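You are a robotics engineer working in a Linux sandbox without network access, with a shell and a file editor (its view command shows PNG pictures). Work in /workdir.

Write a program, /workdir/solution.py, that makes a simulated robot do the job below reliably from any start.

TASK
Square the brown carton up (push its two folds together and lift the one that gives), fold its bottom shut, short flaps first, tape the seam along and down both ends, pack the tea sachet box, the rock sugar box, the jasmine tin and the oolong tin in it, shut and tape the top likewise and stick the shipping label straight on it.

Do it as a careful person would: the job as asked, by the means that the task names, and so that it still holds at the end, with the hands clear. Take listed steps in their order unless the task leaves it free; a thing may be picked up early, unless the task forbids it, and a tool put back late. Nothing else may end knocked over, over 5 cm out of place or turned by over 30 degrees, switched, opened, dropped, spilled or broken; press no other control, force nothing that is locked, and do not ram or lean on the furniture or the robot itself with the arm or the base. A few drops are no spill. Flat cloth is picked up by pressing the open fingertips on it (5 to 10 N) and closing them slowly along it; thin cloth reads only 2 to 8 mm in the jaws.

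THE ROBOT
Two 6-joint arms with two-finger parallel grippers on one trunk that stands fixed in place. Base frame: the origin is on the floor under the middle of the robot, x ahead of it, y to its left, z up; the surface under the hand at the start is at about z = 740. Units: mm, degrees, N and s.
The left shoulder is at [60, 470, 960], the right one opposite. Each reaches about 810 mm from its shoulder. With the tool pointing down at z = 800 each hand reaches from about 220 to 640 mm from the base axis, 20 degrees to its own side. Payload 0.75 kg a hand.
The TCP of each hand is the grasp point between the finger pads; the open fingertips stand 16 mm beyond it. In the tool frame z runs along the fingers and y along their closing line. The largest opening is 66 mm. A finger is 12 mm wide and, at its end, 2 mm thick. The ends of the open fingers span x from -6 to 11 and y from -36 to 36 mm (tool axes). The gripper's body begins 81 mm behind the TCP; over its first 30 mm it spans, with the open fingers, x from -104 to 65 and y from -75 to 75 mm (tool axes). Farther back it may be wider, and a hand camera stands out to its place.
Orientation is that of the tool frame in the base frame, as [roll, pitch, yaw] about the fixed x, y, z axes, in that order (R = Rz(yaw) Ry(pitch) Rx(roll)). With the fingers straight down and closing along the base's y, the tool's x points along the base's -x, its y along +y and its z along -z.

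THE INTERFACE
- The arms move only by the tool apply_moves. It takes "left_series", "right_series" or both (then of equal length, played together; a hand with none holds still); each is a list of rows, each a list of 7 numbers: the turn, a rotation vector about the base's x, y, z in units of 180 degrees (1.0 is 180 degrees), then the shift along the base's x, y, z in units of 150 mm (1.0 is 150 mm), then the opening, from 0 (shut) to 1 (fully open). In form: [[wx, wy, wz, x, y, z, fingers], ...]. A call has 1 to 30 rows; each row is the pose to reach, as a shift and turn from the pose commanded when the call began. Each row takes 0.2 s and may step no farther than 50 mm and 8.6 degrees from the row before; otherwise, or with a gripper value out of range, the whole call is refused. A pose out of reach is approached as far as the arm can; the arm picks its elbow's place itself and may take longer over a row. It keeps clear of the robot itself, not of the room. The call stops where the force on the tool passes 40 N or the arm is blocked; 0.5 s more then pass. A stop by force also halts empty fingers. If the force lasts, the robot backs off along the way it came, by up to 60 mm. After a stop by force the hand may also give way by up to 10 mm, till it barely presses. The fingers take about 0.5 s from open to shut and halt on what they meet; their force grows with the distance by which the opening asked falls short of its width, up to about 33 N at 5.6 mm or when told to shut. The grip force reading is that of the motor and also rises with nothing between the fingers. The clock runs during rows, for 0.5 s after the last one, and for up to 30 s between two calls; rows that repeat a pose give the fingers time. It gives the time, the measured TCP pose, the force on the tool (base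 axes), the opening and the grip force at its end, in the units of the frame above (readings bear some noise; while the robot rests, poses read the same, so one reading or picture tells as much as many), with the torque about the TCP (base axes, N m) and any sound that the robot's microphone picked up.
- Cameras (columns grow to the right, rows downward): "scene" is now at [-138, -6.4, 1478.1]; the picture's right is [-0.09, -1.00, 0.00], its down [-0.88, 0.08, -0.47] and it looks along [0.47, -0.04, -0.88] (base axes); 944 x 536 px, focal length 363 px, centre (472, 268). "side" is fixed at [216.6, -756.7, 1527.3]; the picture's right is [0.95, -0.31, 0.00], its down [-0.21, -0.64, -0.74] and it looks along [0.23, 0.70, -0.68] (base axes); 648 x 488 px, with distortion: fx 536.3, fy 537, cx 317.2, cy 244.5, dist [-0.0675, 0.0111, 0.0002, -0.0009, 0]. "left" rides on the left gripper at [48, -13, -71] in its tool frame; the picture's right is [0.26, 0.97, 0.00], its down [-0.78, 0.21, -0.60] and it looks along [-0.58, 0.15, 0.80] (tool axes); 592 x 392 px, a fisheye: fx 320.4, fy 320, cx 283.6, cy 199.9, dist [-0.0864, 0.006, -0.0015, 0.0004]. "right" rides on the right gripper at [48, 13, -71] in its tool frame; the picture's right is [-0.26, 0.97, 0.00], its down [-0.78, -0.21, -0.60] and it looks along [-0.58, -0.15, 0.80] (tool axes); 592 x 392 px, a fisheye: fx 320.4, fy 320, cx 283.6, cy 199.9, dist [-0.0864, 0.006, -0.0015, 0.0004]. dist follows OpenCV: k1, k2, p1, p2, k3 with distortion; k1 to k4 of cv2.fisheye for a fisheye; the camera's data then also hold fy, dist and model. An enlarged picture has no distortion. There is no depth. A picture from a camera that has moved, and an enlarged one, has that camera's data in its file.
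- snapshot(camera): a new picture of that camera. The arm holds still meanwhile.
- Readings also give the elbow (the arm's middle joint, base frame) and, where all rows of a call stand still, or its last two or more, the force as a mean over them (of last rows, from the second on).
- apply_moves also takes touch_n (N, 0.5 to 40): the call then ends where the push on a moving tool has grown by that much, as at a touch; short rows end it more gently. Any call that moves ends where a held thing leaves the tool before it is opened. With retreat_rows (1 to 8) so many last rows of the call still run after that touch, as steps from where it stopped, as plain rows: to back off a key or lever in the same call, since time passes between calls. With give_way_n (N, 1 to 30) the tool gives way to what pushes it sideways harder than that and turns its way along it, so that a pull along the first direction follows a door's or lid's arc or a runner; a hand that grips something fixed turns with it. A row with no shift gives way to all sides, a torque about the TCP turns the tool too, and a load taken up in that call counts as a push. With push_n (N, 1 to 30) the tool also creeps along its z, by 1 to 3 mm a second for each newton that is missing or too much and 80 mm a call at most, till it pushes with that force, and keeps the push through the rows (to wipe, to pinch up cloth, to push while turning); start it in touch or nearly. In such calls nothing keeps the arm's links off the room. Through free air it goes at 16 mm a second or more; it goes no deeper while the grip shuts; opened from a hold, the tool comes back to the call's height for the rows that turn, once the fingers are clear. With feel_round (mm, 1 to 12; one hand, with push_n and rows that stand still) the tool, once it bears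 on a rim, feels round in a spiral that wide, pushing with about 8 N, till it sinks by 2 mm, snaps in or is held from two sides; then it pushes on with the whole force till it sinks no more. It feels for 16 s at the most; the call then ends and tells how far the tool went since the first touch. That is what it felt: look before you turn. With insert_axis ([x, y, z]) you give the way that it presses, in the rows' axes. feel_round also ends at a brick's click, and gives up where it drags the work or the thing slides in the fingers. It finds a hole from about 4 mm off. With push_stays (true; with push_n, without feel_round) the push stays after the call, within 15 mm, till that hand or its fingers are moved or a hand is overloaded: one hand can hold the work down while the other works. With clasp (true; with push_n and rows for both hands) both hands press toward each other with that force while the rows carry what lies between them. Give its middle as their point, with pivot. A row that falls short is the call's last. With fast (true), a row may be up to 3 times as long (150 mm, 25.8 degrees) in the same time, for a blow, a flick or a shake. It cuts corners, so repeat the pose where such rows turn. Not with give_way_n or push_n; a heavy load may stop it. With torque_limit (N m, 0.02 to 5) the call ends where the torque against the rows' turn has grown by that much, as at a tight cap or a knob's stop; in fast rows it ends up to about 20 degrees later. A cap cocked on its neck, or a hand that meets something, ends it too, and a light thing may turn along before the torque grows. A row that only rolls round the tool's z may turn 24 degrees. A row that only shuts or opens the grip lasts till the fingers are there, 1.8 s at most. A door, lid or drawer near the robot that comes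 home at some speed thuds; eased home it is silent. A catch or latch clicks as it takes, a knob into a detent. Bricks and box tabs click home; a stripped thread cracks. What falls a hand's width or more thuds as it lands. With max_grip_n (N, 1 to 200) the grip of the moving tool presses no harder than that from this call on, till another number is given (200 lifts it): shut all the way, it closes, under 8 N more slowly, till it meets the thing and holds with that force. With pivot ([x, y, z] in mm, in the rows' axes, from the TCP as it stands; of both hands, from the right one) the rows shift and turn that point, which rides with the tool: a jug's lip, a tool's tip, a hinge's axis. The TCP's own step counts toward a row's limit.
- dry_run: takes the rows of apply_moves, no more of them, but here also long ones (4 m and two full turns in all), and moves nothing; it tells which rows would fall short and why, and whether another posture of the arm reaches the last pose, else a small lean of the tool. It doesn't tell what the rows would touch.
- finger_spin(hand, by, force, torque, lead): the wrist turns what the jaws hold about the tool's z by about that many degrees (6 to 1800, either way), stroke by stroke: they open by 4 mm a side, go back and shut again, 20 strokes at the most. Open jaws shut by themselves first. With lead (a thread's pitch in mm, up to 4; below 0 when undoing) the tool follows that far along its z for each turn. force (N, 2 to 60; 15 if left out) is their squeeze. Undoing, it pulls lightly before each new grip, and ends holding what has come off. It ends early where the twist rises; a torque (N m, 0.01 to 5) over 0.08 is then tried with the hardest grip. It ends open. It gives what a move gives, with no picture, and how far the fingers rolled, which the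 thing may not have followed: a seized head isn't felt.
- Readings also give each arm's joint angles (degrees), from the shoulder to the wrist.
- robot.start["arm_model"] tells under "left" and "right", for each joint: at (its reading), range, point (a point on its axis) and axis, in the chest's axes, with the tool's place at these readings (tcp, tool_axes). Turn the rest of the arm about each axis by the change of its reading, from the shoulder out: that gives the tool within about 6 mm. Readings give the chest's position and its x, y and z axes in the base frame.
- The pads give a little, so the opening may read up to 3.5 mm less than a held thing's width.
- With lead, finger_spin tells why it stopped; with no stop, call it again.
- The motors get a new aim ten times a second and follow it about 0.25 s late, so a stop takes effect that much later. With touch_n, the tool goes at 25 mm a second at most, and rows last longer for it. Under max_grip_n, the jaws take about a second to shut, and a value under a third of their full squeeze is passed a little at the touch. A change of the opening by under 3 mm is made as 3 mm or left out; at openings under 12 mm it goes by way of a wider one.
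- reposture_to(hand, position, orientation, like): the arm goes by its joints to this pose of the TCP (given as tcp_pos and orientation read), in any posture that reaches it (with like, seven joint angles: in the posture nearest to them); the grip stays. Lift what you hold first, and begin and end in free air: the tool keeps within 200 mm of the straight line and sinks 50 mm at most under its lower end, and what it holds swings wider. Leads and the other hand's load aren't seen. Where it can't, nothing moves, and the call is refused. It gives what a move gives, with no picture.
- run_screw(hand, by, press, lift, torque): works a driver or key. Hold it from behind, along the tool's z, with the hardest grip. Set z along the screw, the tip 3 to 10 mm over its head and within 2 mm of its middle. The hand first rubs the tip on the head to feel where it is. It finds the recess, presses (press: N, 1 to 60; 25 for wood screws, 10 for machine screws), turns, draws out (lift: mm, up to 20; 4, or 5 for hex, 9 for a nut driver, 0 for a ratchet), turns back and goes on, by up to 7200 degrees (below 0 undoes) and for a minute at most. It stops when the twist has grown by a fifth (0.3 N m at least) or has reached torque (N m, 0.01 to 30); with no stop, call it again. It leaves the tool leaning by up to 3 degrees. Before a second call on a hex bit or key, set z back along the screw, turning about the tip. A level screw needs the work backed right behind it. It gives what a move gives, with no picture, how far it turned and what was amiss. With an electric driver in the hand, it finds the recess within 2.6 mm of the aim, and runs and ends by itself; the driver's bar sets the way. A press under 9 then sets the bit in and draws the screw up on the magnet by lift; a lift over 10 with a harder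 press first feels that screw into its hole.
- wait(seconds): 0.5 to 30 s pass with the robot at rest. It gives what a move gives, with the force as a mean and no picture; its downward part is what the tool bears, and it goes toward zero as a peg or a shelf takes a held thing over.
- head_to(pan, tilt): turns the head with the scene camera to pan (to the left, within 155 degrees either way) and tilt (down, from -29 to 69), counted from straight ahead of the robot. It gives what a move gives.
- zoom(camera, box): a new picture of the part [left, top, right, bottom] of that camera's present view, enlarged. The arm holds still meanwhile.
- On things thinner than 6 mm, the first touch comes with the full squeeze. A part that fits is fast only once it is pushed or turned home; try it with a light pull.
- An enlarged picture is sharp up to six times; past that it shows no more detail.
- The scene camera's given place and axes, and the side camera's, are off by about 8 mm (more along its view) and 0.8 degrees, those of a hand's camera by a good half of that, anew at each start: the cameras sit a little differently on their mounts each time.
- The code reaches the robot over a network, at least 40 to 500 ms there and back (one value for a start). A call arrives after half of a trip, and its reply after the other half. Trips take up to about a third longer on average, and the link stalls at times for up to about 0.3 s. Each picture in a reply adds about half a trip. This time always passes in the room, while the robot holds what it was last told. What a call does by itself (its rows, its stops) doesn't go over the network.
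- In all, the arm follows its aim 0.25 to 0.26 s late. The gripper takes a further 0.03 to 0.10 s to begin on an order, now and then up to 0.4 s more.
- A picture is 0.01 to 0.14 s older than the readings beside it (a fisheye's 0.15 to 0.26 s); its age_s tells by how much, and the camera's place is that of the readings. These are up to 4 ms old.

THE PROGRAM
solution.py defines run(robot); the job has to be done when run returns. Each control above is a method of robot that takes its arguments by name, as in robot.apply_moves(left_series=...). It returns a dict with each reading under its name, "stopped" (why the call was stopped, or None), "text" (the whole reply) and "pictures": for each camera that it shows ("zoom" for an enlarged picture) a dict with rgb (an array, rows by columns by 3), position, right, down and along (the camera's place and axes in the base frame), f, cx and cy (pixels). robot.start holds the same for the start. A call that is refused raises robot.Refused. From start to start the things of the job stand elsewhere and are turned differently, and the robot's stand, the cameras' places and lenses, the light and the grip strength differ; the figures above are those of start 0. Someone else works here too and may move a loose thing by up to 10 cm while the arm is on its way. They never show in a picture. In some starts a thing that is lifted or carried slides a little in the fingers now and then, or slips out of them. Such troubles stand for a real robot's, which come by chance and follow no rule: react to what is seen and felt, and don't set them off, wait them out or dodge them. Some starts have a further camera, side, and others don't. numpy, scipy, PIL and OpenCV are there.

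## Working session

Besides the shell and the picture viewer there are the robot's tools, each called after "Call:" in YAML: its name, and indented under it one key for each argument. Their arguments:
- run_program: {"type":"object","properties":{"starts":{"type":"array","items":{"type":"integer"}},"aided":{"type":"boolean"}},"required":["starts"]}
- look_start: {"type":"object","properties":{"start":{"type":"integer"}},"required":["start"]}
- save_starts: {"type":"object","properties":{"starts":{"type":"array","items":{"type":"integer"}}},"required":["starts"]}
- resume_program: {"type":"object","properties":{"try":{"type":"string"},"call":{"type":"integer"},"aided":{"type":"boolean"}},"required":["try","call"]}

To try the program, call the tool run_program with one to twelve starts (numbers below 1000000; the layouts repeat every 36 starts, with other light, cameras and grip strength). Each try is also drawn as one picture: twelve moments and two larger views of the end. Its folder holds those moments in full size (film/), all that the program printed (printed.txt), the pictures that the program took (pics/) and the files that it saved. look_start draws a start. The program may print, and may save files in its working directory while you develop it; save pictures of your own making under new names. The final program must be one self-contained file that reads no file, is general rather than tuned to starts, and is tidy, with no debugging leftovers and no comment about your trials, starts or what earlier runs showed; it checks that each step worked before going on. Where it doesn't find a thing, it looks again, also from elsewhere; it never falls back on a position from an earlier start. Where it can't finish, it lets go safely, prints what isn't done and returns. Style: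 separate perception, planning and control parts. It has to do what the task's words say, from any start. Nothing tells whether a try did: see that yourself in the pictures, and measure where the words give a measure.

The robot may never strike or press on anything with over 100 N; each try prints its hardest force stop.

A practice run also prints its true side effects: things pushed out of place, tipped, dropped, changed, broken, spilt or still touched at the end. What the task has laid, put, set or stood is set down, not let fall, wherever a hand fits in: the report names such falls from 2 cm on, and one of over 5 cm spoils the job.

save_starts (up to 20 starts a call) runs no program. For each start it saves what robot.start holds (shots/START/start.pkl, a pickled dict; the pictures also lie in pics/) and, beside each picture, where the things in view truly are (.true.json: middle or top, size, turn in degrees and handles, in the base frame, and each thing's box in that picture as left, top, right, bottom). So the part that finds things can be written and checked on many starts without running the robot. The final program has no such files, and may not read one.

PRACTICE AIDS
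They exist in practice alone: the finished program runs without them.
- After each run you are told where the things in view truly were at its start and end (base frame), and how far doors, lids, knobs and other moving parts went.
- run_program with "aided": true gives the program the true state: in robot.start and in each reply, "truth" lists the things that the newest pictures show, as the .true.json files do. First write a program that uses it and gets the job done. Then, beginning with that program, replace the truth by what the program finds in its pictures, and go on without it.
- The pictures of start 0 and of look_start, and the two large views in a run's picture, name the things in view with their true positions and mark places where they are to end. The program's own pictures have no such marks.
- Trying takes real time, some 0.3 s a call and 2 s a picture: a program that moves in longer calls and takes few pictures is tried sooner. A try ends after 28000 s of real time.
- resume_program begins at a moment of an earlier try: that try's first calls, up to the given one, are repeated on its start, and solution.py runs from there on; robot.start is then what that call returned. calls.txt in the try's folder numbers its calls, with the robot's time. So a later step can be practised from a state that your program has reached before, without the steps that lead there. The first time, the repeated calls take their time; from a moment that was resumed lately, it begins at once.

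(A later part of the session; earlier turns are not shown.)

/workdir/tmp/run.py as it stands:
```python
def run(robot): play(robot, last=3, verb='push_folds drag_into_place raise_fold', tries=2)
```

```bash
cd /workdir && cat src/d_shapes.py src/e_fit.py src/e_seek.py
```

```text
# ======================================================================================
# Perception: the shapes of the things
# ======================================================================================

CARTON, GUN, FEEDER, LEAFLET, LABEL = 'carton', 'tape gun', 'label feeder', 'leaflet', 'label'
Kind = namedtuple('Kind', 'half paint round')
TEA, SUGAR, JASMINE, OOLONG = 'tea sachet box', 'rock sugar box', 'jasmine tin', 'oolong tin'
GOODS = {TEA: Kind(vec(55, 27.5, 21), 'purple', False), SUGAR: Kind(vec(47.5, 25, 18), 'yellow', False),
         JASMINE: Kind(vec(27.5, 27.5, 21), 'green', True), OOLONG: Kind(vec(27.5, 27.5, 21), 'red', True)}

# The tape gun lies on its side, with x toward its nose and z up.
GUN_HEIGHT = 29.0
GUN_ROLLER, GUN_NOSE = vec(141.5, -50.5, 0), vec(141.5, -50.5, -GUN_HEIGHT)
GUN_PARTS = [block((-14, -42.5, -24), (91, 62.5, 24), 'orange', round=True),
             block((-150.5, -27.5, -14.5), (-24, -8.5, 14.5), 'red'),
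             block((129.5, -62.5, -26), (153.5, -38.5, 26), round=True)]

# The feeder's x is the way that its label points, away from the end that stands out.
LABEL_HALF, LABEL_HEIGHT = vec(57, 38, 0.3), 75.0
FEEDER_PARTS = [block((-24, -59, 0), (84, 59, 73), 'dark'),
                Block(Z * LABEL_HEIGHT, np.eye(3), LABEL_HALF, 'white')]

LONG, SHORT, WALL, FLAP, BOARD = 223.5, 153.5, 101.0, 75.0, 3.5
ON_FLAPS, UPRIGHT = TABLE + 177, TABLE + 104  # the height of the long flaps' creases
FLOOR = TABLE + 8
FLAT = 1.0  # how far the flat carton is opened

TABLE_TOP = block((100, -900, 600), (1100, 900, TABLE + 2 * BOARD))
STAND = [block((-400, -700, TABLE + 25), (PLATFORM_EDGE, 700, PLATFORM_TOP)),
         *[block(shoulder(hand) - vec(85, 85, 130), shoulder(hand) + vec(85, 85, 50), round=True) for hand in HANDS]]


def placed(pose, parts):
    return [pose.place(part) for part in parts]


def lying(x, y, yaw, z=TABLE):
    return Pose(vec(x, y, z), rot(Z, yaw))


def attitudes(kind):
    """The ways in which one of the goods can lie, the upright one first."""
    return [np.eye(3), rot(X, 90)] + ([] if kind.round else [rot(Y, 90)])


def resting(kind, attitude, x, y, yaw, floor=TABLE):
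    return Block(vec(x, y, floor + np.abs(attitude[2]) @ kind.half), rot(Z, yaw) @ attitude, *kind)


def panel(start, end, middle, half):
    """A board from start to end that reaches to both sides along middle."""
    return Block((start + end) / 2, frame(np.cross(end - start, middle), end - start),
                 vec(np.linalg.norm(end - start) / 2, half, BOARD / 2), 'card')


class Tube(namedtuple('Tube', 'x y yaw opened')):
    """The carton lying on a long wall with its flaps out. Flat, it reaches out to the right of that wall."""

    @property
    def left(self):
        return toward(self.yaw + 90)

    def at(self, left, up=0):
        return vec(self.x, self.y, TABLE + up) + self.left * left

    def folds(self):
        return {LEFT: self.at(110), RIGHT: self.at(-110 - 150 * cos(self.opened), 150 * sin(self.opened))}

    def pose(self):
        """Its middle, with x to the left, y up and z from the bottom flaps to the top ones."""
        return Pose(self.at(-75 * cos(self.opened), BOARD + 75 * sin(self.opened)), frame(toward(self.yaw), self.left))

    def blocks(self):
        lean = -self.left * cos(self.opened) + Z * sin(self.opened)
        corners = [self.at(110, BOARD), self.at(-110, BOARD)]
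        corners += [corners[1] + 150 * lean, corners[0] + 150 * lean]
        parts = []
        for a, b in zip(corners, corners[1:] + corners[:1]):
            inset, out = 2 * unit(b - a), np.cross(toward(self.yaw), unit(b - a)) * BOARD / 2
            parts.append(panel(a + inset + out, b - inset + out, toward(self.yaw), WALL / 2 + FLAP))
        return parts


def is_flat(thing):
    return isinstance(thing, Tube) and thing.opened == FLAT


class Box(namedtuple('Box', 'x y yaw left right far near rim')):
    """The standing carton: its middle, the heading of its seam, how far each upper flap is folded in, its height."""

    @property
    def along(self):
        return toward(self.yaw)

    @property
    def across(self):
        return toward(self.yaw - 90)

    @property
    def flaps(self):
        return vec(*self[3:7])

    def at(self, along=0, across=0, up=0):
        """A point reckoned from the middle of the shut top: toward the left end, toward the far side, and up."""
        return vec(self.x, self.y, self.rim + 2 + up) + self.along * along + self.across * across

    def local(self, point):
        return np.array([self.along, self.across, Z]) @ (point - self.at())

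    def on_long_flap(self, hand, angle, reach, off=0, along=0):
        """A point off the outer face of the long flap on a hand's side (the far one is the left hand's)."""
        out = SHORT / 2 - reach * sin(angle) + off * cos(angle)
        return self.at(along, OUTWARD[hand] * out, reach * cos(angle) + off * sin(angle) - 2)

    def long_flap(self, hand):
        return self.far if hand == LEFT else self.near

    def folded(self, left, right, far, near):
        return self._replace(left=left, right=right, far=far, near=near)

    def blocks(self):
        """The four walls, then their flaps."""
        walls, flaps = [], []
        for out, depth, width, drop, angle in zip(
                (self.along, -self.along, self.across, -self.across), (LONG, LONG, SHORT, SHORT),
                (SHORT, SHORT, LONG, LONG), (6, 6, 2, 2), self.flaps):
            crease, side = self.at(up=-drop) + out * depth / 2, np.cross(out, Z)
            walls.append(panel(at_height(crease, TABLE), crease, side, (width + BOARD) / 2))
            flaps.append(panel(crease, crease + FLAP * (Z * cos(angle) - out * sin(angle)), side, (width - BOARD) / 2 - 1))
        return walls + flaps


# ======================================================================================
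# Perception: fitting shapes to pictures
# ======================================================================================

# The least and the greatest hue, saturation and brightness, where the table is white.
PAINTS = {'card': ((18, 0.25, 0.15), (39, 0.9, 9)), 'orange': ((20, 0.58, 0.2), (37, 1, 9)),
          'yellow': ((38, 0.42, 0.3), (58, 1, 9)), 'green': ((95, 0.22, 0.15), (165, 1, 9)),
          'purple': ((265, 0.22, 0.1), (325, 1, 9)), 'red': ((-15, 0.42, 0.2), (15, 1, 9)),
          'dark': ((-99, 0, 0), (999, 0.33, 0.45)), 'white': ((-99, 0, 0.62), (999, 0.17, 9))}
WORKTOP = vec(*[(x, y, TABLE) for x in range(230, 750, 12) for y in range(-600, 400, 12)])

Outline = namedtuple('Outline', 'part own points normals inner')
Fit = namedtuple('Fit', 'values share length')  # the share of the outline in view that was found, and its length


def table_colour(view):
    pixels = view.project(WORKTOP)
    colours = view.rgb[tuple(pixels[view.shows(pixels)].astype(int).T[::-1])].astype(float)
    if len(colours) < 100:
        return None
    return np.median(colours[colours.min(axis=1) >= np.percentile(colours.min(axis=1), 70)], axis=0)


class Picture:
    """A view whose pixels are sorted by colour."""

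    def __init__(self, view, white):
        self.view = view
        self.hsv = cv2.cvtColor((cv2.GaussianBlur(view.rgb, (0, 0), 0.7) / white).astype(np.float32), cv2.COLOR_RGB2HSV)
        self.hsv[..., 0] -= 360 * (self.hsv[..., 0] > 335)
        self.layers = {name: cv2.inRange(self.hsv, *limits).astype(np.float32) / 255 for name, limits in PAINTS.items()}
        brush = np.ones((int(2.5 * view.focal[0] / max(view.position[2] - TABLE, 250)) * 2 + 1,) * 2)
        card = cv2.morphologyEx(self.layers['card'], cv2.MORPH_OPEN, brush)
        print_or_shade = ((self.hsv[..., 1] > 0.25) | (self.hsv[..., 2] < 0.42)) * (1 - card)
        for paint in ('purple', 'green'):
            solid = cv2.morphologyEx(self.layers[paint], cv2.MORPH_OPEN, np.ones((3, 3)))
            self.layers[paint] = np.maximum(solid, cv2.dilate(solid, brush, iterations=3) * print_or_shade)
        for kind in GOODS.values():
            self.layers[kind.paint] = cv2.morphologyEx(self.layers[kind.paint], cv2.MORPH_CLOSE, brush)
        self.layers['dark'] *= 1 - np.max([self.layers[name] for name in ('card', 'green', 'purple')], axis=0)
        self.layers['shade'] = np.log(self.hsv[..., 2] + 0.05)
        self.layers['seen'] = np.ones_like(self.layers['shade'])

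    def sample(self, points, *layers):
        pixels = self.view.project(points)
        return [ndimage.map_coordinates(self.layers[name], [pixels[..., 1], pixels[..., 0]], order=1) for name in layers]

    def patches(self, paint, height, least):
        """The middles of this paint's patches, taken to be at that height, that cover at least so many mm²."""
        mask = cv2.morphologyEx(self.layers[paint].astype(np.uint8), cv2.MORPH_CLOSE, np.ones((3, 3)))
        _, _, stats, middles = cv2.connectedComponentsWithStats(mask)
        points = self.view.on_level(middles, height)
        areas = stats[:, 4] * (np.linalg.norm(points - self.view.position, axis=1) / self.view.focal[0]) ** 2
        return [points[k] for k in np.argsort(-areas) if k and areas[k] > least]


def outline(blocks, eye, screens=(), only=None, spacing=5):
    """Points on the painted blocks' outlines that the eye can see, with outward normals across the line of sight."""
    found = []
    for index, part in enumerate(blocks):
        corners = part.corners()
        local = (corners - eye) @ frame(part.p - eye, vec(0.3, 1, 0.1))
        if part.paint is None or only not in (None, index) or local[:, 2].min() < 5:
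            continue
        ring = corners[cv2.convexHull((local[:, :2] / local[:, 2:]).astype(np.float32), returnPoints=False)[:, 0]]
        sides = np.roll(ring, -1, axis=0) - ring
        lengths = np.linalg.norm(sides, axis=1)
        side, rest = np.divmod(np.interp(np.arange(spacing / 2, lengths.sum(), spacing),
                                         np.r_[0, np.cumsum(lengths)], np.arange(len(ring) + 1)), 1)
        points = ring[side.astype(int)] + sides[side.astype(int)] * rest[:, None]
        normals = np.cross(sides[side.astype(int)], points - eye)
        normals /= np.linalg.norm(normals, axis=1, keepdims=True)
        hidden, inner = np.zeros((2, len(points)), bool)
        for other in [*blocks[:index], *blocks[index + 1:], *screens]:
            hidden |= other.hides(points + normals * 1.5, eye)
            if other.paint == part.paint:
                inner |= other.hides(2 * (points + normals * 3) - eye, eye)
        columns = np.full(len(points), index), (points - part.p) @ part.R / part.half, points, normals, inner
        found.append([column[~hidden] for column in columns])
    return Outline(*map(np.concatenate, zip(*found))) if found else None


def edges_near(line, blocks, picture, reach):
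    """For each point of an outline: how far out the best edge lies, how clear it is, and whether the spot is in view."""
    step = max(reach / 12, 0.4)
    count, width = int(reach / step), max(int(3.5 / step), 4)
    offsets = (np.arange(-count - width, count + width) + 0.5) * step
    probes = line.points[:, None] + line.normals[:, None] * offsets[:, None]
    paints = np.array([blocks[index].paint for index in line.part])
    seen, dark, shade, *layers = picture.sample(probes, 'seen', 'dark', 'shade', *np.unique(paints))
    paint = np.array(layers)[np.unique(paints, return_inverse=True)[1], np.arange(len(paints))]
    blind = np.maximum(1 - seen, dark * ~np.isin(paints, ('dark', 'white'))[:, None])

    def sides(values, size):
        sums = np.pad(np.cumsum(values, axis=1), ((0, 0), (1, 0)))
        middle = np.arange(width, width + 2 * count + 1)
        return (sums[:, middle] - sums[:, middle - size]) / size, (sums[:, middle + size] - sums[:, middle]) / size

    inside, outside = sides(paint, width)
    contrast = np.abs(np.subtract(*sides(shade, max(int(1.6 / step), 1))))
    clear = np.where(line.inner[:, None], inside * contrast / (contrast + 0.06), inside - outside)
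    clear *= np.maximum(*sides(blind, width)) < 0.4
    places = np.arange(-count, count + 1) * step
    best = (clear * (1 - 0.3 * (places / reach) ** 2)).argmax(axis=1)
    middle = slice(width + count - 3, width + count + 3)
    return places[best], clear[np.arange(len(best)), best], blind[:, middle].mean(axis=1) < 0.3


def fit(shape, start, spread, pictures, reaches=(16, 10, 6, 4, 3), screens=()):
    """The values, each within about its spread of start, for which the blocks of shape(values) match the pictures."""
    start, spread = vec(*start), vec(*spread)
    values = start.copy()
    for reach in reaches:
        blocks = shape(values)
        nudged = [shape(values + step) for step in np.eye(len(values)) * 0.1]
        places, axes = np.array([[b.p for b in s] for s in nudged]), np.array([[b.R * b.half for b in s] for s in nudged])
        rows = [np.zeros((0, len(values) + 4))]
        for picture in pictures:
            line = outline(blocks, picture.view.position, screens)
            if line is None or not len(line.part):
                continue
            moved = places[:, line.part] + np.einsum('vnij,nj->vni', axes[:, line.part], line.own) - line.points
            grain = np.linalg.norm(line.points - picture.view.position, axis=1) / picture.view.focal[0]
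            rows.append(np.column_stack([np.einsum('vni,ni->nv', moved, line.normals) / 0.1, 0.15 / (1 + grain ** 2),
                                         *edges_near(line, blocks, picture, reach)]))
        rows = np.vstack(rows)
        slopes, (trust, misses, clear, in_view) = rows[:, :-4], rows[:, -4:].T
        change = np.zeros(len(values))
        for scale in (1, 0.6, 0.35, 0.35):
            weights = trust * (clear > 0.4) * clear / (1 + ((misses - slopes @ change) / (scale * reach)) ** 2) ** 2
            change = np.linalg.solve(slopes.T @ (slopes * weights[:, None]) + np.diag(spread ** -2),
                                     slopes.T @ (weights * misses) + (start - values) / spread ** 2)
        values += change
    matched = ((clear > 0.4) & (np.abs(misses - slopes @ change) < 2.5)).sum()
    return Fit(values, matched / max(((in_view > 0) | (clear > 0.4)).sum(), 1), 5 * matched)


def agreement(blocks, pictures):
    """How well these blocks match the pictures just as they are."""
    return fit(lambda _: blocks, [0], [1], pictures, (4,))


def merit(found):
    return found.share ** 2 * found.length


def best_fit(shape, starts, spread, pictures, reach=30, screens=()):
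    """Fits roughly from each of the starts, and closely from the best of them."""
    rough = [fit(shape, start, spread, pictures, (reach, reach / 2, reach / 4, 4), screens) for start in starts]
    return fit(shape, max(rough, key=merit).values, spread, pictures, (8, 5, 4, 3), screens) if rough else None


# ======================================================================================
# Perception: finding the things
# ======================================================================================

FREE = 60, 60, 40  # the spread of a position and a heading that are hardly known


def sound(found, length):
    return found is not None and found.share > 0.45 and found.length > length


def find_table(picture):
    """The outline of the table's top."""
    x, y = np.mgrid[200:900:10, -1000:800:10]
    white = picture.sample(np.stack([x, y, np.full(x.shape, TABLE)], axis=-1), 'white')[0] > 0.5
    labels = ndimage.label(ndimage.binary_opening(white, iterations=2))[0]
    top = labels == np.bincount(labels[labels > 0]).argmax()
    return cv2.convexHull(np.column_stack([x[top], y[top]]).astype(np.float32))


def find_leaflet(cloud):
    """The leaflet and the room behind it, from the landmarks that lie in one steep plane."""
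    points = cloud[(np.abs(cloud - vec(700, 0, 900)) < vec(250, 600, 110)).all(axis=1)]
    if len(points) < 40:
        return None
    chance, face = np.random.default_rng(0), points[:0]
    for a, b, c in chance.choice(points, (200, 3)):
        normal = unit(np.cross(b - a, c - a) + 1e-9)
        near = points[np.abs((points - a) @ normal) < 5]
        face = near if len(near) > len(face) and abs(normal[0]) > 0.6 else face
    if len(face) < 30:
        return None
    middle = face.mean(axis=0)
    normal = np.linalg.svd(face - middle, full_matrices=False)[2][2]
    R = frame(-normal * np.sign(normal[0]), Z)
    sides = np.percentile((face - middle) @ R[:, 1], (1, 99))
    middle += R[:, 1] * sides.mean() + R[:, 0] * (TABLE + 133 - middle[2]) / R[2, 0] - R[:, 2] * 60
    return Block(middle, R, vec(145, max(430 - np.ptp(sides) / 2, 215), 60))


def find_good(kind, pictures, spots, floor, screens, guess=None):
    """One of the goods, near its guessed place or else at one of the spots; floor(point) is what it may rest on."""
    def tried(attitude, spot, yaws):
        def shape(values):
            return [resting(kind, attitude, *values)]
        starts = [(*spot[:2], yaw, floor(spot)) for yaw in yaws]
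        found = best_fit(shape, starts, (*FREE, 1), pictures, 20, screens)
        return found, shape(found.values)[0]

    if guess is not None:
        ahead = guess.R[:, np.abs(guess.R[2, :2]).argmin()]
        found, good = tried(rot(Z, -heading(ahead)) @ guess.R, guess.p, [heading(ahead)])
        if sound(found, 120) and found.share > 0.6:
            return good
    options = []
    for spot in spots:
        for rank, attitude in enumerate(attitudes(kind)):
            found, good = tried(attitude, spot, [0] if kind.round and not rank else range(0, 180, 30))
            if sound(found, 70):
                options.append((merit(found) * (0.65 if rank else 1), good))
    return max(options, key=lambda option: option[0])[1] if options else None


def from_guess(shape, guess, starts, spread, pictures, screens, reach=30):
    """The fit from the guess if that is a good one, else the best one from the starts."""
    fits = [fit(shape, guess, spread, pictures, (20, 12, 8, 5, 4, 3), screens)] if guess is not None else []
    if starts and not (fits and fits[0].share > 0.7):
        fits.append(best_fit(shape, starts, spread, pictures, reach, screens))
    return max(fits, key=merit, default=None)


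def find_pose(parts, height, pictures, guess, spots, screens):
    """The pose of a thing of these parts that lies at this height; its first part may be at one of the spots."""
    found = from_guess(lambda values: placed(lying(*values, height), parts),
                       guess and (*guess.p[:2], heading(guess.R[:, 0])), around(spots, parts[0].p), FREE, pictures, screens)
    return lying(*found.values, height) if sound(found, 250) else None


def around(spots, point):
    """Starts for a fit, with any heading, that put a thing's point at one of the spots."""
    return [(*(spot - rot(Z, yaw) @ point)[:2], yaw) for spot in spots for yaw in range(0, 360, 30)]


def find_tube(pictures, guess, spots, screens, loose):
    """The lying carton; loose is how uncertain its opening is."""
    if guess is None:
        starts = [(*start, FLAT) for start in around(spots, vec(0, -75, 0))]
    else:
        openings = [guess.opened] if loose < 12 else [FLAT, 20, 45, 65, 85]
        starts = [(*place, guess.yaw, opened) for opened in openings
                  for place in [guess[:2]] + [(spot + guess.left * 75 * cos(opened))[:2] for spot in spots]]
    found = from_guess(lambda values: Tube(*values).blocks(), guess, starts, (*FREE, loose), pictures, screens, 40)
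    if found is not None and found.values[3] < 12:
        found = fit(lambda values: Tube(*values, FLAT).blocks(), found.values[:3], FREE, pictures, (12, 6, 4, 3), screens)
    return Tube(*[*found.values, FLAT][:4]) if sound(found, 400) else None


def flap_evidence(box, side, pictures, screens):
    """How well the outline of one flap matches the pictures."""
    blocks, total = box.blocks(), 0
    for picture in pictures:
        line = outline(blocks, picture.view.position, screens, only=4 + side)
        if line is not None and len(line.part):
            _, clear, in_view = edges_near(line, blocks, picture, 4)
            total += np.sum((clear - 0.45) * in_view * (line.own[:, 0] > -0.8))
    return total


def find_box(pictures, guess, spots, screens, loose):
    """The standing carton, near the guess or at one of the spots; loose is how uncertain each flap is."""
    def shape(values):
        return Box(*values, guess.rim).blocks()

    def flaps_sought(box):
        for side in np.flatnonzero(loose > 12):
            angles = np.arange(-2, 2.01, 7 / loose[side]) * loose[side] + guess.flaps[side]
            options = [box._replace(**{box._fields[3 + side]: angle}) for angle in angles if -100 < angle < 125]
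            box = max(options, key=lambda option: flap_evidence(option, side, pictures, screens)
                      - ((option.flaps[side] - guess.flaps[side]) / loose[side]) ** 2)
        return box

    loose = np.broadcast_to(vec(*np.atleast_1d(loose)), 4)
    starts = [(*spot[:2], guess.yaw + turn, *guess.flaps) for spot in spots for turn in range(-60, 61, 30)]
    found = from_guess(shape, guess[:-1], starts, (*FREE, *np.minimum(loose, 12)), pictures, screens)
    if loose.max() > 12:
        box = flaps_sought(Box(*found.values, guess.rim))
        found = fit(shape, box[:-1], (*FREE, *np.minimum(loose, 8)), pictures, (12, 8, 5, 4, 3), screens)
    return Box(*found.values, guess.rim) if sound(found, 350) else None


def find_gun_in_hand(pictures, tool, guess, screens):
    """The gun's pose in the axes of the tool that holds it."""
    def held(values):
        return Pose(turned_by(values[3:]) @ guess.p + values[:3], turned_by(values[3:]) @ guess.R)

    found = fit(lambda values: placed(tool.place(held(values)), GUN_PARTS), np.zeros(6), (8, 1, 8, 6, 9, 2),
                pictures, (24, 16, 10, 6, 4, 3), screens)
    return held(found.values) if sound(found, 200) else None


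class Sight:
    """Takes pictures and corrects them by the calibration."""

    def __init__(self, motion):
        self.motion = motion
        self.calibration = Calibration()
        self.whites = {}
        self.overview = None

    def shot(self, hand=None):
        camera = hand or 'scene'
        self.motion.call('wait', seconds=0.5)
        view = View(self.motion.call('snapshot', camera=camera)['pictures'][camera])
        if hand is None:
            self.overview = Shot(view, None, None)
            return self.overview
        return Shot(view, hand, self.motion[hand].q - self.motion[hand].offsets)

    def enlarged(self, point, half):
        """The head camera's picture of what lies within half of the point."""
        view = self.calibration.corrected(self.overview)
        middle, radius = view.project(point), view.focal * half / np.linalg.norm(point - view.position)
        box = np.r_[np.clip(middle - radius, 0, view.size - 20), np.clip(middle + radius, 20, view.size)]
        reply = self.motion.call('zoom', camera='scene', box=box.astype(int).tolist())
        return Shot(View(reply['pictures']['zoom']), None, None)

    def balance(self):
        """Takes each camera's white from how the table looked to it."""
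        for hand in (None, *HANDS):
            colours = [table_colour(self.calibration.corrected(shot)) for shot in self.calibration.shots if shot.hand == hand]
            self.whites[hand] = np.median([colour for colour in colours if colour is not None], axis=0)

    def picture(self, shot):
        return Picture(self.calibration.corrected(shot), self.whites[shot.hand])

    def pictures(self, point, half, hands=()):
        return [self.picture(shot) for shot in (*map(self.shot, hands), self.enlarged(point, half))]


class World(dict):
    """Where the things that lie about were last seen, by their names."""

    def __init__(self, things, table=None):
        super().__init__(things)
        self.table = table

    def parts(self, name):
        if name == CARTON:
            return self[name].blocks()
        return placed(self[name], {GUN: GUN_PARTS, FEEDER: FEEDER_PARTS}[name]) if name in (GUN, FEEDER) else [self[name]]

    def blocks(self, *without):
        """What stands in the way; the flat carton counts as part of the table."""
        return STAND + [part for name in self if name not in without and not is_flat(self[name]) for part in self.parts(name)]

    def corners(self, name):
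        return np.vstack([part.corners() for part in self.parts(name)])

    def inland(self, point):
        """How far a point lies from the table's edges."""
        return cv2.pointPolygonTest(self.table, (float(point[0]), float(point[1])), True)

    def in_box(self, point):
        box = self.get(CARTON)
        return isinstance(box, Box) and (np.abs(box.local(point)[:2]) < vec(LONG, SHORT) / 2).all()

    def floor(self, point):
        """The height of what a thing at this point would rest on."""
        carton = self.get(CARTON)
        if is_flat(carton) and (np.abs(carton.pose().inverse().at(*point)) < vec(185, np.inf, 125)).all():
            return TABLE + 2 * BOARD
        return FLOOR if self.in_box(point) else TABLE

    def spots(self, name, pictures, paint, height, least):
        """Up to three places on the table that show this paint and aren't taken by the gun."""
        taken = self.parts(GUN) if GUN in self and name != GUN else []
        found = []
        for spot in (spot for picture in pictures for spot in picture.patches(paint, TABLE + height, least)):
            if (spot[0] > 100 and self.inland(vec(max(spot[0], 300), spot[1])) > -20
                    and all(part.distance(spot) > 25 for part in taken)
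                    and all(np.linalg.norm(spot - other) > 30 for other in found)):
                found.append(spot)
        return found[:3]

    def seek(self, name, pictures, loose):
        """The thing as the pictures show it, or None; loose is how uncertain the carton's folds are."""
        guess, screens = self.get(name), self.blocks(name)
        if name in GOODS:
            spots = self.spots(name, pictures, GOODS[name].paint, 25, 400)
            return find_good(GOODS[name], pictures, spots, self.floor, screens, guess)
        if name == GUN:
            spots = self.spots(name, pictures, 'orange', 40, 2500)
            return find_pose(GUN_PARTS, TABLE + GUN_HEIGHT, pictures, guess, spots, screens)
        if name == FEEDER:
            return find_pose(FEEDER_PARTS, TABLE, pictures, guess, self.spots(name, pictures, 'dark', 50, 3000), screens)
        height = self.corners(name)[:, 2].mean() - TABLE if guess else BOARD
        spots = self.spots(name, pictures[-1:], 'card', height, 12000)[:1]
        return (find_box if isinstance(guess, Box) else find_tube)(pictures, guess, spots, screens, loose)
```

```bash
cd /workdir && cat src/c_camera.py src/f_room.py src/z_dev.py go.sh bld.sh
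```

```text
# ======================================================================================
# Perception: pictures and the cameras' calibration
# ======================================================================================

class View:
    """A picture with the place and axes (right, down, along) of its camera."""

    def __init__(self, picture):
        self.rgb = np.ascontiguousarray(picture['rgb'])
        self.position = vec(*picture['position'])
        u, _, v = np.linalg.svd(np.column_stack([picture['right'], picture['down'], picture['along']]))
        self.axes = u @ v
        self.focal = vec(picture['f'], picture.get('fy') or picture['f'])
        self.centre = vec(picture['cx'], picture['cy']) - 0.5
        self.fisheye = vec(*picture['dist']) if picture.get('model') == 'fisheye' else None
        self.size = vec(*self.rgb.shape[1::-1])

    def stretch(self, angle):
        return 1 + sum(k * angle ** (2 * i + 2) for i, k in enumerate(self.fisheye))

    def project(self, points):
        """The pixels of these points; for a point behind the camera, one far outside of the picture."""
        local = (np.asarray(points) - self.position) @ self.axes
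        across, ahead = local[..., :2], local[..., 2:]
        if self.fisheye is None:
            return self.centre + self.focal * across / np.maximum(ahead, 1e-2)
        radius = np.linalg.norm(across, axis=-1, keepdims=True) + 1e-9
        angle = np.arctan2(radius, ahead)
        return self.centre + self.focal * across / radius * angle * self.stretch(np.minimum(angle, 1.4))

    def bearings(self, pixels):
        """The directions of these pixels in the camera's own axes."""
        across = (np.asarray(pixels, float) - self.centre) / self.focal
        radius = np.linalg.norm(across, axis=-1, keepdims=True) + 1e-9
        angle = np.arctan(radius)
        if self.fisheye is not None:
            for _ in range(8):
                angle = radius / self.stretch(angle)
        return np.concatenate([across / radius * np.sin(angle), np.cos(angle)], axis=-1)

    def on_level(self, pixels, z):
        """Where the rays of these pixels meet the level z."""
        rays = self.bearings(pixels) @ self.axes.T
        return self.position + rays * (z - self.position[2]) / np.minimum(rays[..., 2:], -1e-3)

    def shows(self, pixels, border=2):
        return ((pixels >= border) & (pixels <= self.size - 1 - border)).all(axis=-1)


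# A picture as it came, the hand that carried its camera (None for the head), and that arm's joint readings.
Shot = namedtuple('Shot', 'view hand q')


def landmarks(view):
    """Bearings and descriptors of distinctive spots, leaving out the dark parts of the robot."""
    grey = cv2.cvtColor(view.rgb, cv2.COLOR_RGB2GRAY)
    dark = cv2.morphologyEx((view.rgb.max(axis=2) < 0.4 * np.percentile(grey, 90)).astype(np.uint8),
                            cv2.MORPH_OPEN, np.ones((5, 5)))
    spots, marks = cv2.SIFT_create(1200, contrastThreshold=0.02).detectAndCompute(
        grey, 1 - cv2.dilate(dark, np.ones((7, 7))))
    if len(spots) < 12:
        return np.zeros((0, 3)), np.zeros((0, 128), np.float32)
    return view.bearings(vec(*[spot.pt for spot in spots]) - 0.25), np.sqrt(marks / marks.sum(axis=1)[:, None])


def shared(first, second):
    """The bearings of the landmarks that two pictures have in common."""
    none = np.zeros((0, 3)), np.zeros((0, 3))
    if not len(first[0]) or not len(second[0]):
        return none
    likeness = first[1] @ second[1].T
    best = likeness.argmax(axis=1)
    second_best, top = np.partition(likeness, -2, axis=1)[:, -2:].T
    clear = (1 - top < 0.6 * (1 - second_best)) & (likeness.argmax(axis=0)[best] == np.arange(len(best)))
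    a, b = first[0][clear], second[0][best[clear]]
    if len(a) < 10:
        return none
    fits = cv2.findEssentialMat(a[:, :2] / a[:, 2:], b[:, :2] / b[:, 2:], np.eye(3), cv2.RANSAC, 0.999, 0.004)[1]
    return (a[fits[:, 0] > 0], b[fits[:, 0] > 0]) if fits is not None and fits.sum() >= 10 else none


class Calibration:
    """The errors of the joints' readings and of the cameras' mounts.

    They are found as those with which the rays to a landmark from different pictures meet.
    """
    JOINTS = {LEFT: slice(0, 6), RIGHT: slice(6, 12)}
    MOUNTS = {LEFT: slice(12, 18), RIGHT: slice(18, 24), None: slice(24, 30)}
    SPREAD = vec(*[1, 0.5, 0.7, 2.5, 2.5, 2.5] * 2, *[3, 3, 3, 0.3, 0.3, 0.3] * 2, 10, 10, 10, 0.8, 0.8, 0.8)

    def __init__(self):
        self.errors = np.zeros(30)
        self.shots, self.marks, self.pairs = [], [], []

    def offsets(self, hand):
        return self.errors[self.JOINTS[hand]]

    def placed(self, shot, errors):
        """Where the camera truly was."""
        mount = errors[self.MOUNTS[shot.hand]]
        if shot.hand is None:
            return shot.view.position + mount[:3], turned_by(mount[3:]) @ shot.view.axes
        p0, R0 = arm_chain(shot.hand, shot.q)[2:]
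        p, R = arm_chain(shot.hand, shot.q + errors[self.JOINTS[shot.hand]])[2:]
        return p + R @ (R0.T @ (shot.view.position - p0) + mount[:3]), R @ turned_by(mount[3:]) @ R0.T @ shot.view.axes

    def corrected(self, shot):
        view = copy.copy(shot.view)
        view.position, view.axes = self.placed(shot, self.errors)
        return view

    def add(self, shot):
        marks = landmarks(shot.view)
        for index, other in enumerate(self.shots):
            if np.linalg.norm(other.view.position - shot.view.position) > 40:
                self.pairs += [(index, len(self.shots), a, b) for a, b in zip(*shared(self.marks[index], marks))]
        self.shots.append(shot)
        self.marks.append(marks)

    def rays(self, errors, first, second, a, b):
        """For each pair: where its first camera was, the way from there to its second one, and the two rays."""
        places, axes = map(np.array, zip(*[self.placed(shot, errors) for shot in self.shots]))
        return (places[first], places[second] - places[first],
                np.einsum('nij,nj->ni', axes[first], a), np.einsum('nij,nj->ni', axes[second], b))

    def cloud(self):
        """The places of the landmarks that were seen from well apart."""
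        start, base, u, v = self.rays(self.errors, *map(np.array, zip(*self.pairs)))
        normal = np.cross(u, v)
        square = np.sum(normal ** 2, axis=1) + 1e-9
        points = start + u * (np.sum(np.cross(base, v) * normal, axis=1) / square)[:, None]
        return points[(square > 0.04) & (np.sum(base * normal, axis=1) ** 2 < 9 * square)]

    def solve(self):
        """Returns how uncertain the fingertips' places remain."""
        if len(self.pairs) < 100:
            return np.inf
        pairs = [np.array(column) for column in zip(*self.pairs)]

        def misses(errors):
            _, base, u, v = self.rays(errors, *pairs)
            nu, nv = np.cross(base, u), np.cross(base, v)
            return 320 * np.sum(nu * v, axis=1) / np.sqrt(np.sum(nu ** 2 + nv ** 2, axis=1))

        for reach in (30, 15, 8, 4, 2, 1, 0.7, 0.7, 0.7, 0.7):
            now = misses(self.errors)
            slopes = np.column_stack([(misses(self.errors + step) - now) / 0.01 for step in np.eye(30) * 0.01])
            weights = 1 / (1 + (now / reach) ** 2) ** 2
            normal = slopes.T @ (slopes * weights[:, None]) + np.diag(self.SPREAD ** -2)
            self.errors -= np.linalg.solve(normal, slopes.T @ (weights * now) + self.errors / self.SPREAD ** 2)
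        doubt = np.sqrt(np.diag(np.linalg.inv(normal)))
        levers = np.radians([500, 500, 400, 200, 200, 0])
        return max(np.linalg.norm(doubt[part] * levers) for part in self.JOINTS.values())


# ======================================================================================
# Planning: free ways through the room
# ======================================================================================

# Balls (x, y, z, radius) that cover a finger, reckoned from its pad, and the rest of the left hand.
FINGER_BALLS = vec((0, 2, 11, 6), (0, 4, 1, 8), (-1, 6, -12, 11), (-2, 10, -30, 16), (-3, 15, -54, 21))
HAND_BALLS = vec(*[(-5, y, -91, 25) for y in (-58, -29, 0, 29, 58)], (-90, 0, -117, 34), (-50, 0, -115, 26),
                 (49, -13, -80, 20), (32, 0, -110, 20), (-6, 0, -135, 36), (-3, 0, -168, 36))
NO_BALLS = np.zeros((0, 4))
JOINT_LEVERS = np.radians([500, 550, 450, 150, 220, 130])
PARKED = vec(0, -25, 112, 0, 90, 0)
MARGIN = 25


def arm_balls(hand, q, opening, load=NO_BALLS):
    """Balls that cover the forearm, the hand and what it holds."""
    points, _, p, R = arm_chain(hand, q)
    finger = FINGER_BALLS + vec(0, opening / 2, 0, 0)
    own = np.vstack([finger, finger * vec(1, -1, 1, 1), HAND_BALLS * vec(1, OUTWARD[hand], 1, 1), load])
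    own[:, :3] = p + own[:, :3] @ R.T
    return np.vstack([own, np.column_stack([np.linspace(points[2], points[3], 7), np.full(7, 40)])])


def cover(blocks):
    """Balls that cover these blocks."""
    balls = []
    for part in blocks:
        cell = np.clip(part.half.min(), 14, 24)
        counts = np.ceil(part.half / cell).astype(int)
        radius = 0.8 * np.linalg.norm(part.half / counts)
        balls += [(*(part.p + part.R @ (((2 * vec(*index) + 1) / counts - 1) * part.half)), radius)
                  for index in np.ndindex(*counts)]
    return vec(*balls)


class Space:
    """Where one arm can be: clear of these blocks and of the other arm's balls."""

    def __init__(self, hand, blocks, other=NO_BALLS, load=NO_BALLS):
        self.hand, self.blocks, self.other, self.load = hand, stacked(blocks), other, load

    def clearance(self, q, opening):
        balls = arm_balls(self.hand, q, opening, self.load)
        apart = np.linalg.norm(balls[:, None, :3] - self.other[:, :3], axis=2) - balls[:, 3:] - self.other[:, 3]
        return min((self.blocks.distance(balls[:, :3]) - balls[:, 3]).min(), apart.min(initial=np.inf))

    def route(self, start, end, opening):
        """Postures that lead from start to end; near these two, the way may be as narrow as it is there."""
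        ends = [(q, self.clearance(q, opening) - 2) for q in (start, end)]

        def free(q):
            needed = min(MARGIN, *[gap + 0.1 * np.abs(q - at) @ JOINT_LEVERS for at, gap in ends])
            return self.clearance(q, opening) >= needed

        def advance(a, b):
            """How far the straight way from a to b is free."""
            for q in np.linspace(a, b, int(np.abs(b - a) @ JOINT_LEVERS / 22) + 2)[1:]:
                if not free(q):
                    break
                a = q
            return a

        def joined(a, b):
            return np.allclose(advance(a, b), b)

        chance = np.random.default_rng(0)
        trees, aim = ([[start]], [[end]]), start
        for turn in range(400):
            reached = []
            for tree in trees:
                branch = min(tree, key=lambda path: np.abs(path[-1] - aim) @ JOINT_LEVERS)
                tip = advance(branch[-1], aim)
                reached.append(branch + [tip])
                if abs(tip[4]) > STRAIGHT_WRIST:
                    tree.append(reached[-1])
            if all(np.allclose(path[-1], aim) for path in reached):
                return shortened(reached[0][:-1] + reached[1][::-1], joined)
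            aim = chance.dirichlet((1, 1, 0.6)) @ vec(start, end, PARKED)
            aim = np.clip(aim + chance.normal(size=6) * vec(8, 10, 10, 14, 14, 20) * (1 + turn / 60),
                          JOINT_LOW + 8, np.minimum(JOINT_HIGH - 8, vec(180, 180, 145, 180, 180, 180)))
            aim[4] = np.copysign(max(abs(aim[4]), STRAIGHT_WRIST + 4), aim[4])
        raise Unreachable(f'no free way for the {self.hand} arm')


def shortened(path, joined):
    short, index = [path[0]], 0
    while index < len(path) - 1:
        index = next(k for k in range(len(path) - 1, index, -1) if k == index + 1 or joined(path[index], path[k]))
        short.append(path[index])
    return short


def tracks(hand, goals):
    """The runs of postures in which the arm can follow these goals, each with the room that its joints keep."""
    first = goals[0]._replace(opening=goals[0].opening or 0)
    fine = [first] + cut({hand: first}, {hand: goals[1:]}, 20, 5)[hand]
    for q in postures(hand, first.p, first.R):
        run = []
        for goal in fine:
            q = next_posture(hand, goal.p, goal.R, q)
            if q is None:
                break
            run.append(q)
        else:
            run = np.array(run)
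            room = min((run - JOINT_LOW).min(), (JOINT_HIGH - run).min(), np.abs(run[:, 4]).min() / 2,
                       (run[:, 2].min() - 24) / 2, 150 - run[:, 2].max())
            yield list(zip(run, fine)), room


# Goals that one hand is to follow, the balls of its load, and the side to which its wrist must bend (0 for either).
Way = namedtuple('Way', 'hand goals load bend', defaults=(NO_BALLS, 0))


def each_hand(*pairs):
    return [Way(hand, [pair[hand] for pair in pairs]) for hand in HANDS]


def rate(way, blocks):
    """How well the arm can follow the way, from 0 (not at all) to 1, and the posture in which to begin."""
    space, best = Space(way.hand, blocks, load=way.load), (0, None)
    for run, room in tracks(way.hand, way.goals):
        if run[0][0][4] * way.bend >= 0 and room > 0:
            gap = min(space.clearance(q, goal.opening) for q, goal in run[::-2])
            score = min(room / 8, (gap + 4) / 16, 1)
            if score > best[0]:
                best = score, run[0][0]
    return best


def choose(options, ways_for, blocks, enough=0.99):
    """The first of the options whose ways are good enough, else the best one."""
    best, chosen = 0, None
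    for option in options:
        worst = 1
        for way in ways_for(option):
            worst = min(worst, rate(way, blocks)[0])
            if worst <= best:
                break
        if worst > best:
            best, chosen = worst, option
        if best >= enough:
            break
    if not best:
        raise Unreachable('there is no room for the arms')
    return chosen


# ---------------------------------------------------------------- dev harness
import sys, pickle, glob, json, os, time, traceback
np.set_printoptions(precision=1, suppress=True, linewidth=200)
def iv(v): return '(' + ','.join('%.0f' % x for x in v) + ')'
class Spy:
    """wraps the robot: counts calls, keeps the truth"""
    def __init__(s, robot, n=0):
        s.r = robot; s.start = robot.start; s.Refused = robot.Refused; s.n = n; s.last = robot.start; s.truth = {}; s.fresh = set(); s.tf = (0, np.zeros(3)); s.note(robot.start)
    def note(s, r):
        if 'truth' in r:
            s.fresh = {t['name'] for t in r['truth']}; s.truth.update({t['name']: t for t in r['truth']})
    def __getattr__(s, name):
        def f(**kw):
            try: r = getattr(s.r, name)(**kw)
            except s.Refused as e: print('   !! [%d] REFUSED %s %s' % (s.n, name, str(e)[:200])); raise
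            s.n += 1; s.last = r; s.note(r)
            for l in r.get('text', '').split('\n'):
                if l.strip() and not 'joints allow' in l and not l.startswith(('time_s', 'left_', 'right_', 'chest', 'head pan', 'stopped in', 'truth', 'stops so far', 'heard: rip')) and name in ('apply_moves', 'wait'): print('   !! [%d]' % s.n, l[:200])
            if r.get('stopped'): print('   !! [%d] STOP' % s.n, str(r['stopped'])[:110])
            return r
        return f
SPY = JOB = None
def angs():
    return ' '.join(sorted(''.join(w[0] for w in n.split()[2:]).upper() + ':%.0f' % t['now'] for n, t in SPY.truth.items() if 'now' in t and n in SPY.fresh and 'carton' in n))
def tf(p): return rot(Z, SPY.tf[0]) @ vec(*p) + SPY.tf[1]
TRUE = {GUN: 'red tape gun', FEEDER: 'shipping label', CARTON: 'brown carton'}
def versus(name, thing):
    t = SPY.truth.get(TRUE.get(name, name))
    if not t or TRUE.get(name, name) not in SPY.fresh: return angs() if name == CARTON else ''
    c, yaw = tf(t['centre']), t['yaw'] + SPY.tf[0]
    if isinstance(thing, Box):
        l = thing.local(c); return 'err%s y%.1f %s' % (iv((l[0], l[1] - 76.75 * np.sign(l[1]))), wrap(yaw - thing.yaw, 180), angs())
    if isinstance(thing, Tube): return 'err%s y%.1f %s' % (iv(c[:2] - thing[:2]), wrap(yaw + 90 - thing.yaw), angs()[:14] if not is_flat(thing) else '')
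    return 'err%s y%.0f t%d' % (iv((c - thing.p)[:2 if name == FEEDER else 3]), 0 if 'tin' in name else wrap(yaw - heading(thing.R[:, 0]), 90), t['tilt'])
def short(thing): return iv(thing) if isinstance(thing, (Box, Tube)) else iv(thing.p) + ('TIP' if abs(thing.R[2, 2]) < .9 else '')
LASTFIT = [None]
_sound = sound
def sound(found, length):
    LASTFIT[0] = found; return _sound(found, length)
def fitq(): f = LASTFIT[0]; return '%.2f/%d' % (f.share, f.length) if f else '-'
VERB = set()
def wrapm(cls, name, after):
    old = getattr(cls, name)
    def new(self, *a, **k):
        r = old(self, *a, **k); after(self, r, *a, **k); return r
    new.__name__ = name; setattr(cls, name, new)
def _note(self, r, name, pictures, *a):
    v = versus(name, self.world[name]) if r else ''
    big = r and name != CARTON and v and max(abs(float(x)) for x in v[4:v.index(')')].split(',')) > 4
    if not r or big or name == CARTON or 'see' in VERB: print('  [%d] see %s %s %s n%d %s' % (SPY.n, name[:9], short(self.world[name]) if r else 'NONE', fitq(), len(pictures), v))
wrapm(Crew, 'note', _note)
def rep(m, tag='', hands=HANDS):
    print('  [%d] %s' % (SPY.n, tag) + ''.join(' | %s p%s miss%s r%.0f F%s w%.1f' % (h[0], iv(k.at(TIP)), iv(k.miss(k.goal.point)), np.linalg.norm(turn_of(k.goal.R @ k.R.T)), iv(k.force), k.opening) for h in hands for k in [m[h]]))
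def _move(self, r, ways, *a, **k):
    f = sys._getframe(2); names = []
    while f: names.append(f.f_code.co_name); f = f.f_back
    mine = [n for n in names if hasattr(Job, n)]
    if mine and mine[0] in VERB: rep(self, mine[0], list(ways))
wrapm(Motion, 'move', _move)
def _gauge(self, held):
    k = self.motion[RIGHT]; t = SPY.truth.get('red tape gun'); o = ''
    if t and 'red tape gun' in SPY.fresh:
        c = tf(t['centre']); d = unit(tf(t['handles'][0]) - c); R0 = k.R @ held.R
        def res(v):
            R = turned_by(v) @ R0; x = R[:, 0]
            return np.r_[(R @ unit(vec(-93.5, -17.8, 0)) - d) * 57 / 0.5, (np.degrees(np.arccos(R[2, 2])) - t['tilt']) / 0.35, wrap(heading(x) - t['yaw'] - SPY.tf[0]) * np.hypot(x[0], x[1]) / 0.35, v / 8]
        v = optimize.least_squares(res, np.zeros(3)).x; o = 'true roller err%s turn%s' % (iv(k.R.T @ (c + turned_by(v) @ R0 @ GUN_ROLLER - k.at(held.at(*GUN_ROLLER)))), iv(k.R.T @ v))
    print('  [%d] gauge p%s turn%s %s %s' % (SPY.n, iv(held.p - GUN_HELD.p), iv(turn_of(held.R @ GUN_HELD.R.T)), fitq(), o))
wrapm(Job, 'gauge_gun', _gauge)
def _survey(self, r):
    P = [(vec(*(t[:2] if n == CARTON else t.p[:2])), vec(*SPY.truth[TRUE.get(n, n)]['centre'][:2])) for n, t in self.world.items() if TRUE.get(n, n) in SPY.truth and n != LEAFLET]
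    if len(P) > 3:
        A, B = map(np.array, zip(*P)); a, b = A - A.mean(0), B - B.mean(0); th = atan2(np.sum(b[:, 0] * a[:, 1] - b[:, 1] * a[:, 0]), np.sum(a * b))
        SPY.tf = th, flat(A.mean(0) - rot(Z, th)[:2, :2] @ B.mean(0))
    c = self.sight.calibration; c.shots, c.marks, c.pairs = [], [], []
wrapm(Crew, 'survey', _survey)
_withdraw = Job.withdraw
def withdraw(self):
    e = sys.exc_info()[1]
    if e: print('  [%d] TROUBLE %s @ %s' % (SPY.n, str(e)[:100], ' '.join('%s:%d' % (f.name, f.lineno) for f in traceback.extract_tb(e.__traceback__) if hasattr(Job, f.name)))); rep(self.motion)
    _withdraw(self)
Job.withdraw = withdraw
def savepic(name, v): cv2.imwrite(name + '.png', v.rgb[..., ::-1])
class _Pk(pickle.Pickler):
    def persistent_id(s, o):
        if isinstance(o, Spy): return ('spy',)
        if isinstance(o, type) and globals().get(o.__name__) is o and o.__module__ == __name__: return ('cls', o.__name__)
    def reducer_override(s, o):
        c = type(o)
        if globals().get(c.__name__) is c and c.__module__ == __name__ and not isinstance(o, Spy):
            if isinstance(o, tuple): return c, tuple(o)
            if isinstance(o, dict): return c, (dict(o), o.table)
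            return object.__new__, (c,), o.__dict__
        return NotImplemented
class _Up(pickle.Unpickler):
    def persistent_load(s, i): return SPY if i[0] == 'spy' else globals()[i[1]]
def keep(index):
    _Pk(open('ck%d.pkl' % SPY.n, 'wb')).dump((JOB, index, SPY.truth, SPY.tf))
def begin(robot, src=None):
    global SPY, JOB
    sys.stdout = open('log.txt', 'w', buffering=1); SPY = Spy(robot, src[1] if src else 0); index = 0
    if src:
        fs = glob.glob('/workdir/runs/%03d_%s/ck%d.pkl' % (src[0], src[2] if len(src) > 2 else '*', src[1]))
        JOB, index, truth, SPY.tf = _Up(open(fs[0], 'rb')).load(); truth.update(SPY.truth); SPY.truth = truth
    else: JOB = Job(SPY)
    return index
def play(robot, src=None, last=99, verb='', tries=4):
    VERB.update(verb.split()); first = begin(robot, src)
    for index, (name, step) in list(enumerate(JOB.steps()))[first:last + 1]:
        t0 = time.process_time()
        try: JOB.persist(step, tries)
        except Trouble as e: print('GAVE UP', name, e); return False
        except Exception: traceback.print_exc(file=sys.stdout); return False
        keep(index + 1); print('== %d %s done, ck %d, t %.0f cpu %.0f' % (index, name, SPY.n, SPY.last.get('time_s', 0), time.process_time() - t0))
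    return True
#!/bin/bash
# usage: go.sh "args of play"  -> dev solution.py
echo "def run(robot): play(robot, $1)" > tmp/run.py; ./bld.sh tmp/run.py
#!/bin/bash
# usage: bld.sh [exp/file.py] -> solution.py from src/[a-y]_*.py (+ dev harness + experiment)
if [ -n "$1" ]; then cat src/[a-y]_*.py src/z_dev.py "$@" > solution.py; else cat src/[a-y]_*.py > solution.py; fi; python3 -m py_compile solution.py
```

```bash
cd /workdir && ./go.sh "src=(79,236,'start27'), last=6, verb='fold_short_flaps shut_bottom lead_box pinch take_gun tape roll run_tape lay_gun_down', tries=1" && ls runs | tail -3 && tail -3 runs/079_start27/calls.txt
```

```text
078_start6
078_start7
079_start27
234 533.5 s apply_moves
235 533.6 s zoom
236 534.9 s zoom
```

Call:
resume_program:
  try: "079_start27"
  call: 236
  aided: true

```text
start 27: the program ran to its end; ended at 706 s after 64 calls; force stops 0; side effects: none; picture: runs/080_start27/film.png
truly, at the start (base frame, mm): brown carton middle [375.0, 35.0, 742.0], turned -89.0 degrees; tea sachet box middle [420.0, 408.0, 761.0], turned 91.0 degrees; brown carton inside top [330.0, 34.0, 818.0], turned -89.0 degrees; rock sugar box middle [558.0, 378.0, 758.0], turned -176.0 degrees; jasmine tin middle [532.0, 218.0, 761.0], turned -118.0 degrees; oolong tin middle [421.0, 253.0, 761.0], turned -61.0 degrees; shipping label middle [642.0, -268.0, 815.0], turned -106.0 degrees; brown carton front bottom flap middle [286.0, 34.0, 742.0], turned to 0.0 degrees (shut 90.0, open 0.0); brown carton left bottom flap middle [289.0, 69.0, 748.0], turned to 0.0 degrees (shut 90.0, open 0.0); brown carton back bottom flap middle [288.0, -116.0, 751.0], turned to 0.0 degrees (shut 90.0, open 0.0); brown carton left wall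 middle [374.0, 70.0, 748.0], turned to 2.0 degrees (shut 90.0, open 0.0); brown carton back wall middle [377.0, -115.0, 751.0], turned to 178.0 degrees (shut 90.0, open 0.0); brown carton front top flap middle [464.0, 36.0, 742.0], turned to 0.0 degrees (shut 90.0, open 0.0); brown carton left top flap middle [459.0, 71.0, 748.0], turned to 0.0 degrees (shut 90.0, open 0.0); brown carton back top flap middle [466.0, -114.0, 751.0], turned to 0.0 degrees (shut 90.0, open 0.0)
truly, at the end (base frame, mm): brown carton middle [321.0, -57.0, 866.0], turned -41.0 degrees; tea sachet box middle [420.0, 408.0, 761.0], turned 91.0 degrees; brown carton inside top [371.0, 0.0, 911.0], turned -41.0 degrees; rock sugar box middle [558.0, 378.0, 758.0], turned -176.0 degrees; jasmine tin middle [532.0, 218.0, 761.0], turned -118.0 degrees; oolong tin middle [457.0, 279.0, 761.0], turned -56.0 degrees; shipping label middle [642.0, -268.0, 815.0], turned -106.0 degrees; brown carton back bottom flap middle [425.0, 54.0, 955.0], turned to 1.1 degrees (shut 90.0, open 0.0); brown carton front bottom flap middle [321.0, -57.0, 955.0], turned to 1.5 degrees (shut 90.0, open 0.0); brown carton left bottom flap middle [316.0, 46.0, 920.0], turned to 79.2 degrees (shut 90.0, open 0.0); brown carton right bottom flap middle [431.0, -49.0, 922.0], turned to 77.2 degrees (shut 90.0, open 0.0); brown carton back wall middle [426.0, 55.0, 866.0], turned to 92.4 degrees (shut 90.0, open 0.0); brown carton left wall middle [289.0, 72.0, 866.0], turned to 87.6 degrees (shut 90.0, open 0.0); brown carton right wall middle [458.0, -75.0, 866.0], turned to 87.6 degrees (shut 90.0, open 0.0); brown carton front top flap middle [320.0, -58.0, 778.0], turned to -1.0 degrees (shut 90.0, open 0.0);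 brown carton back top flap middle [425.0, 54.0, 778.0], turned to 1.3 degrees (shut 90.0, open 0.0)
truly, parts that move: brown carton front bottom flap turns from 90 (shut) to 0 (open) degrees: 0 at the start, -1.5 to 14.7 on the way, 1.5 at the end; brown carton left bottom flap turns from 90 (shut) to 0 (open) degrees: 0 at the start, -0.5 to 133 on the way, 79.2 at the end; brown carton back bottom flap turns from 90 (shut) to 0 (open) degrees: 0 at the start, -1.5 to 13.3 on the way, 1.1 at the end; brown carton left wall turns from 90 (shut) to 0 (open) degrees: 2 at the start, 2 to 135 on the way, 87.6 at the end; brown carton back wall turns from 90 (shut) to 0 (open) degrees: 178 at the start, 45 to 178 on the way, 92.4 at the end; brown carton front top flap turns from 90 (shut) to 0 (open) degrees: 0 at the start, -4 to 1.2 on the way, -1 at the end; brown carton left top flap turns from 90 (shut) to 0 (open) degrees: 0 at the start, 0 to 0 on the way, 0 at the end; brown carton back top flap turns from 90 (shut) to 0 (open) degrees: 0 at the start, -0.9 to 4.9 on the way, 1.3 at the end
```

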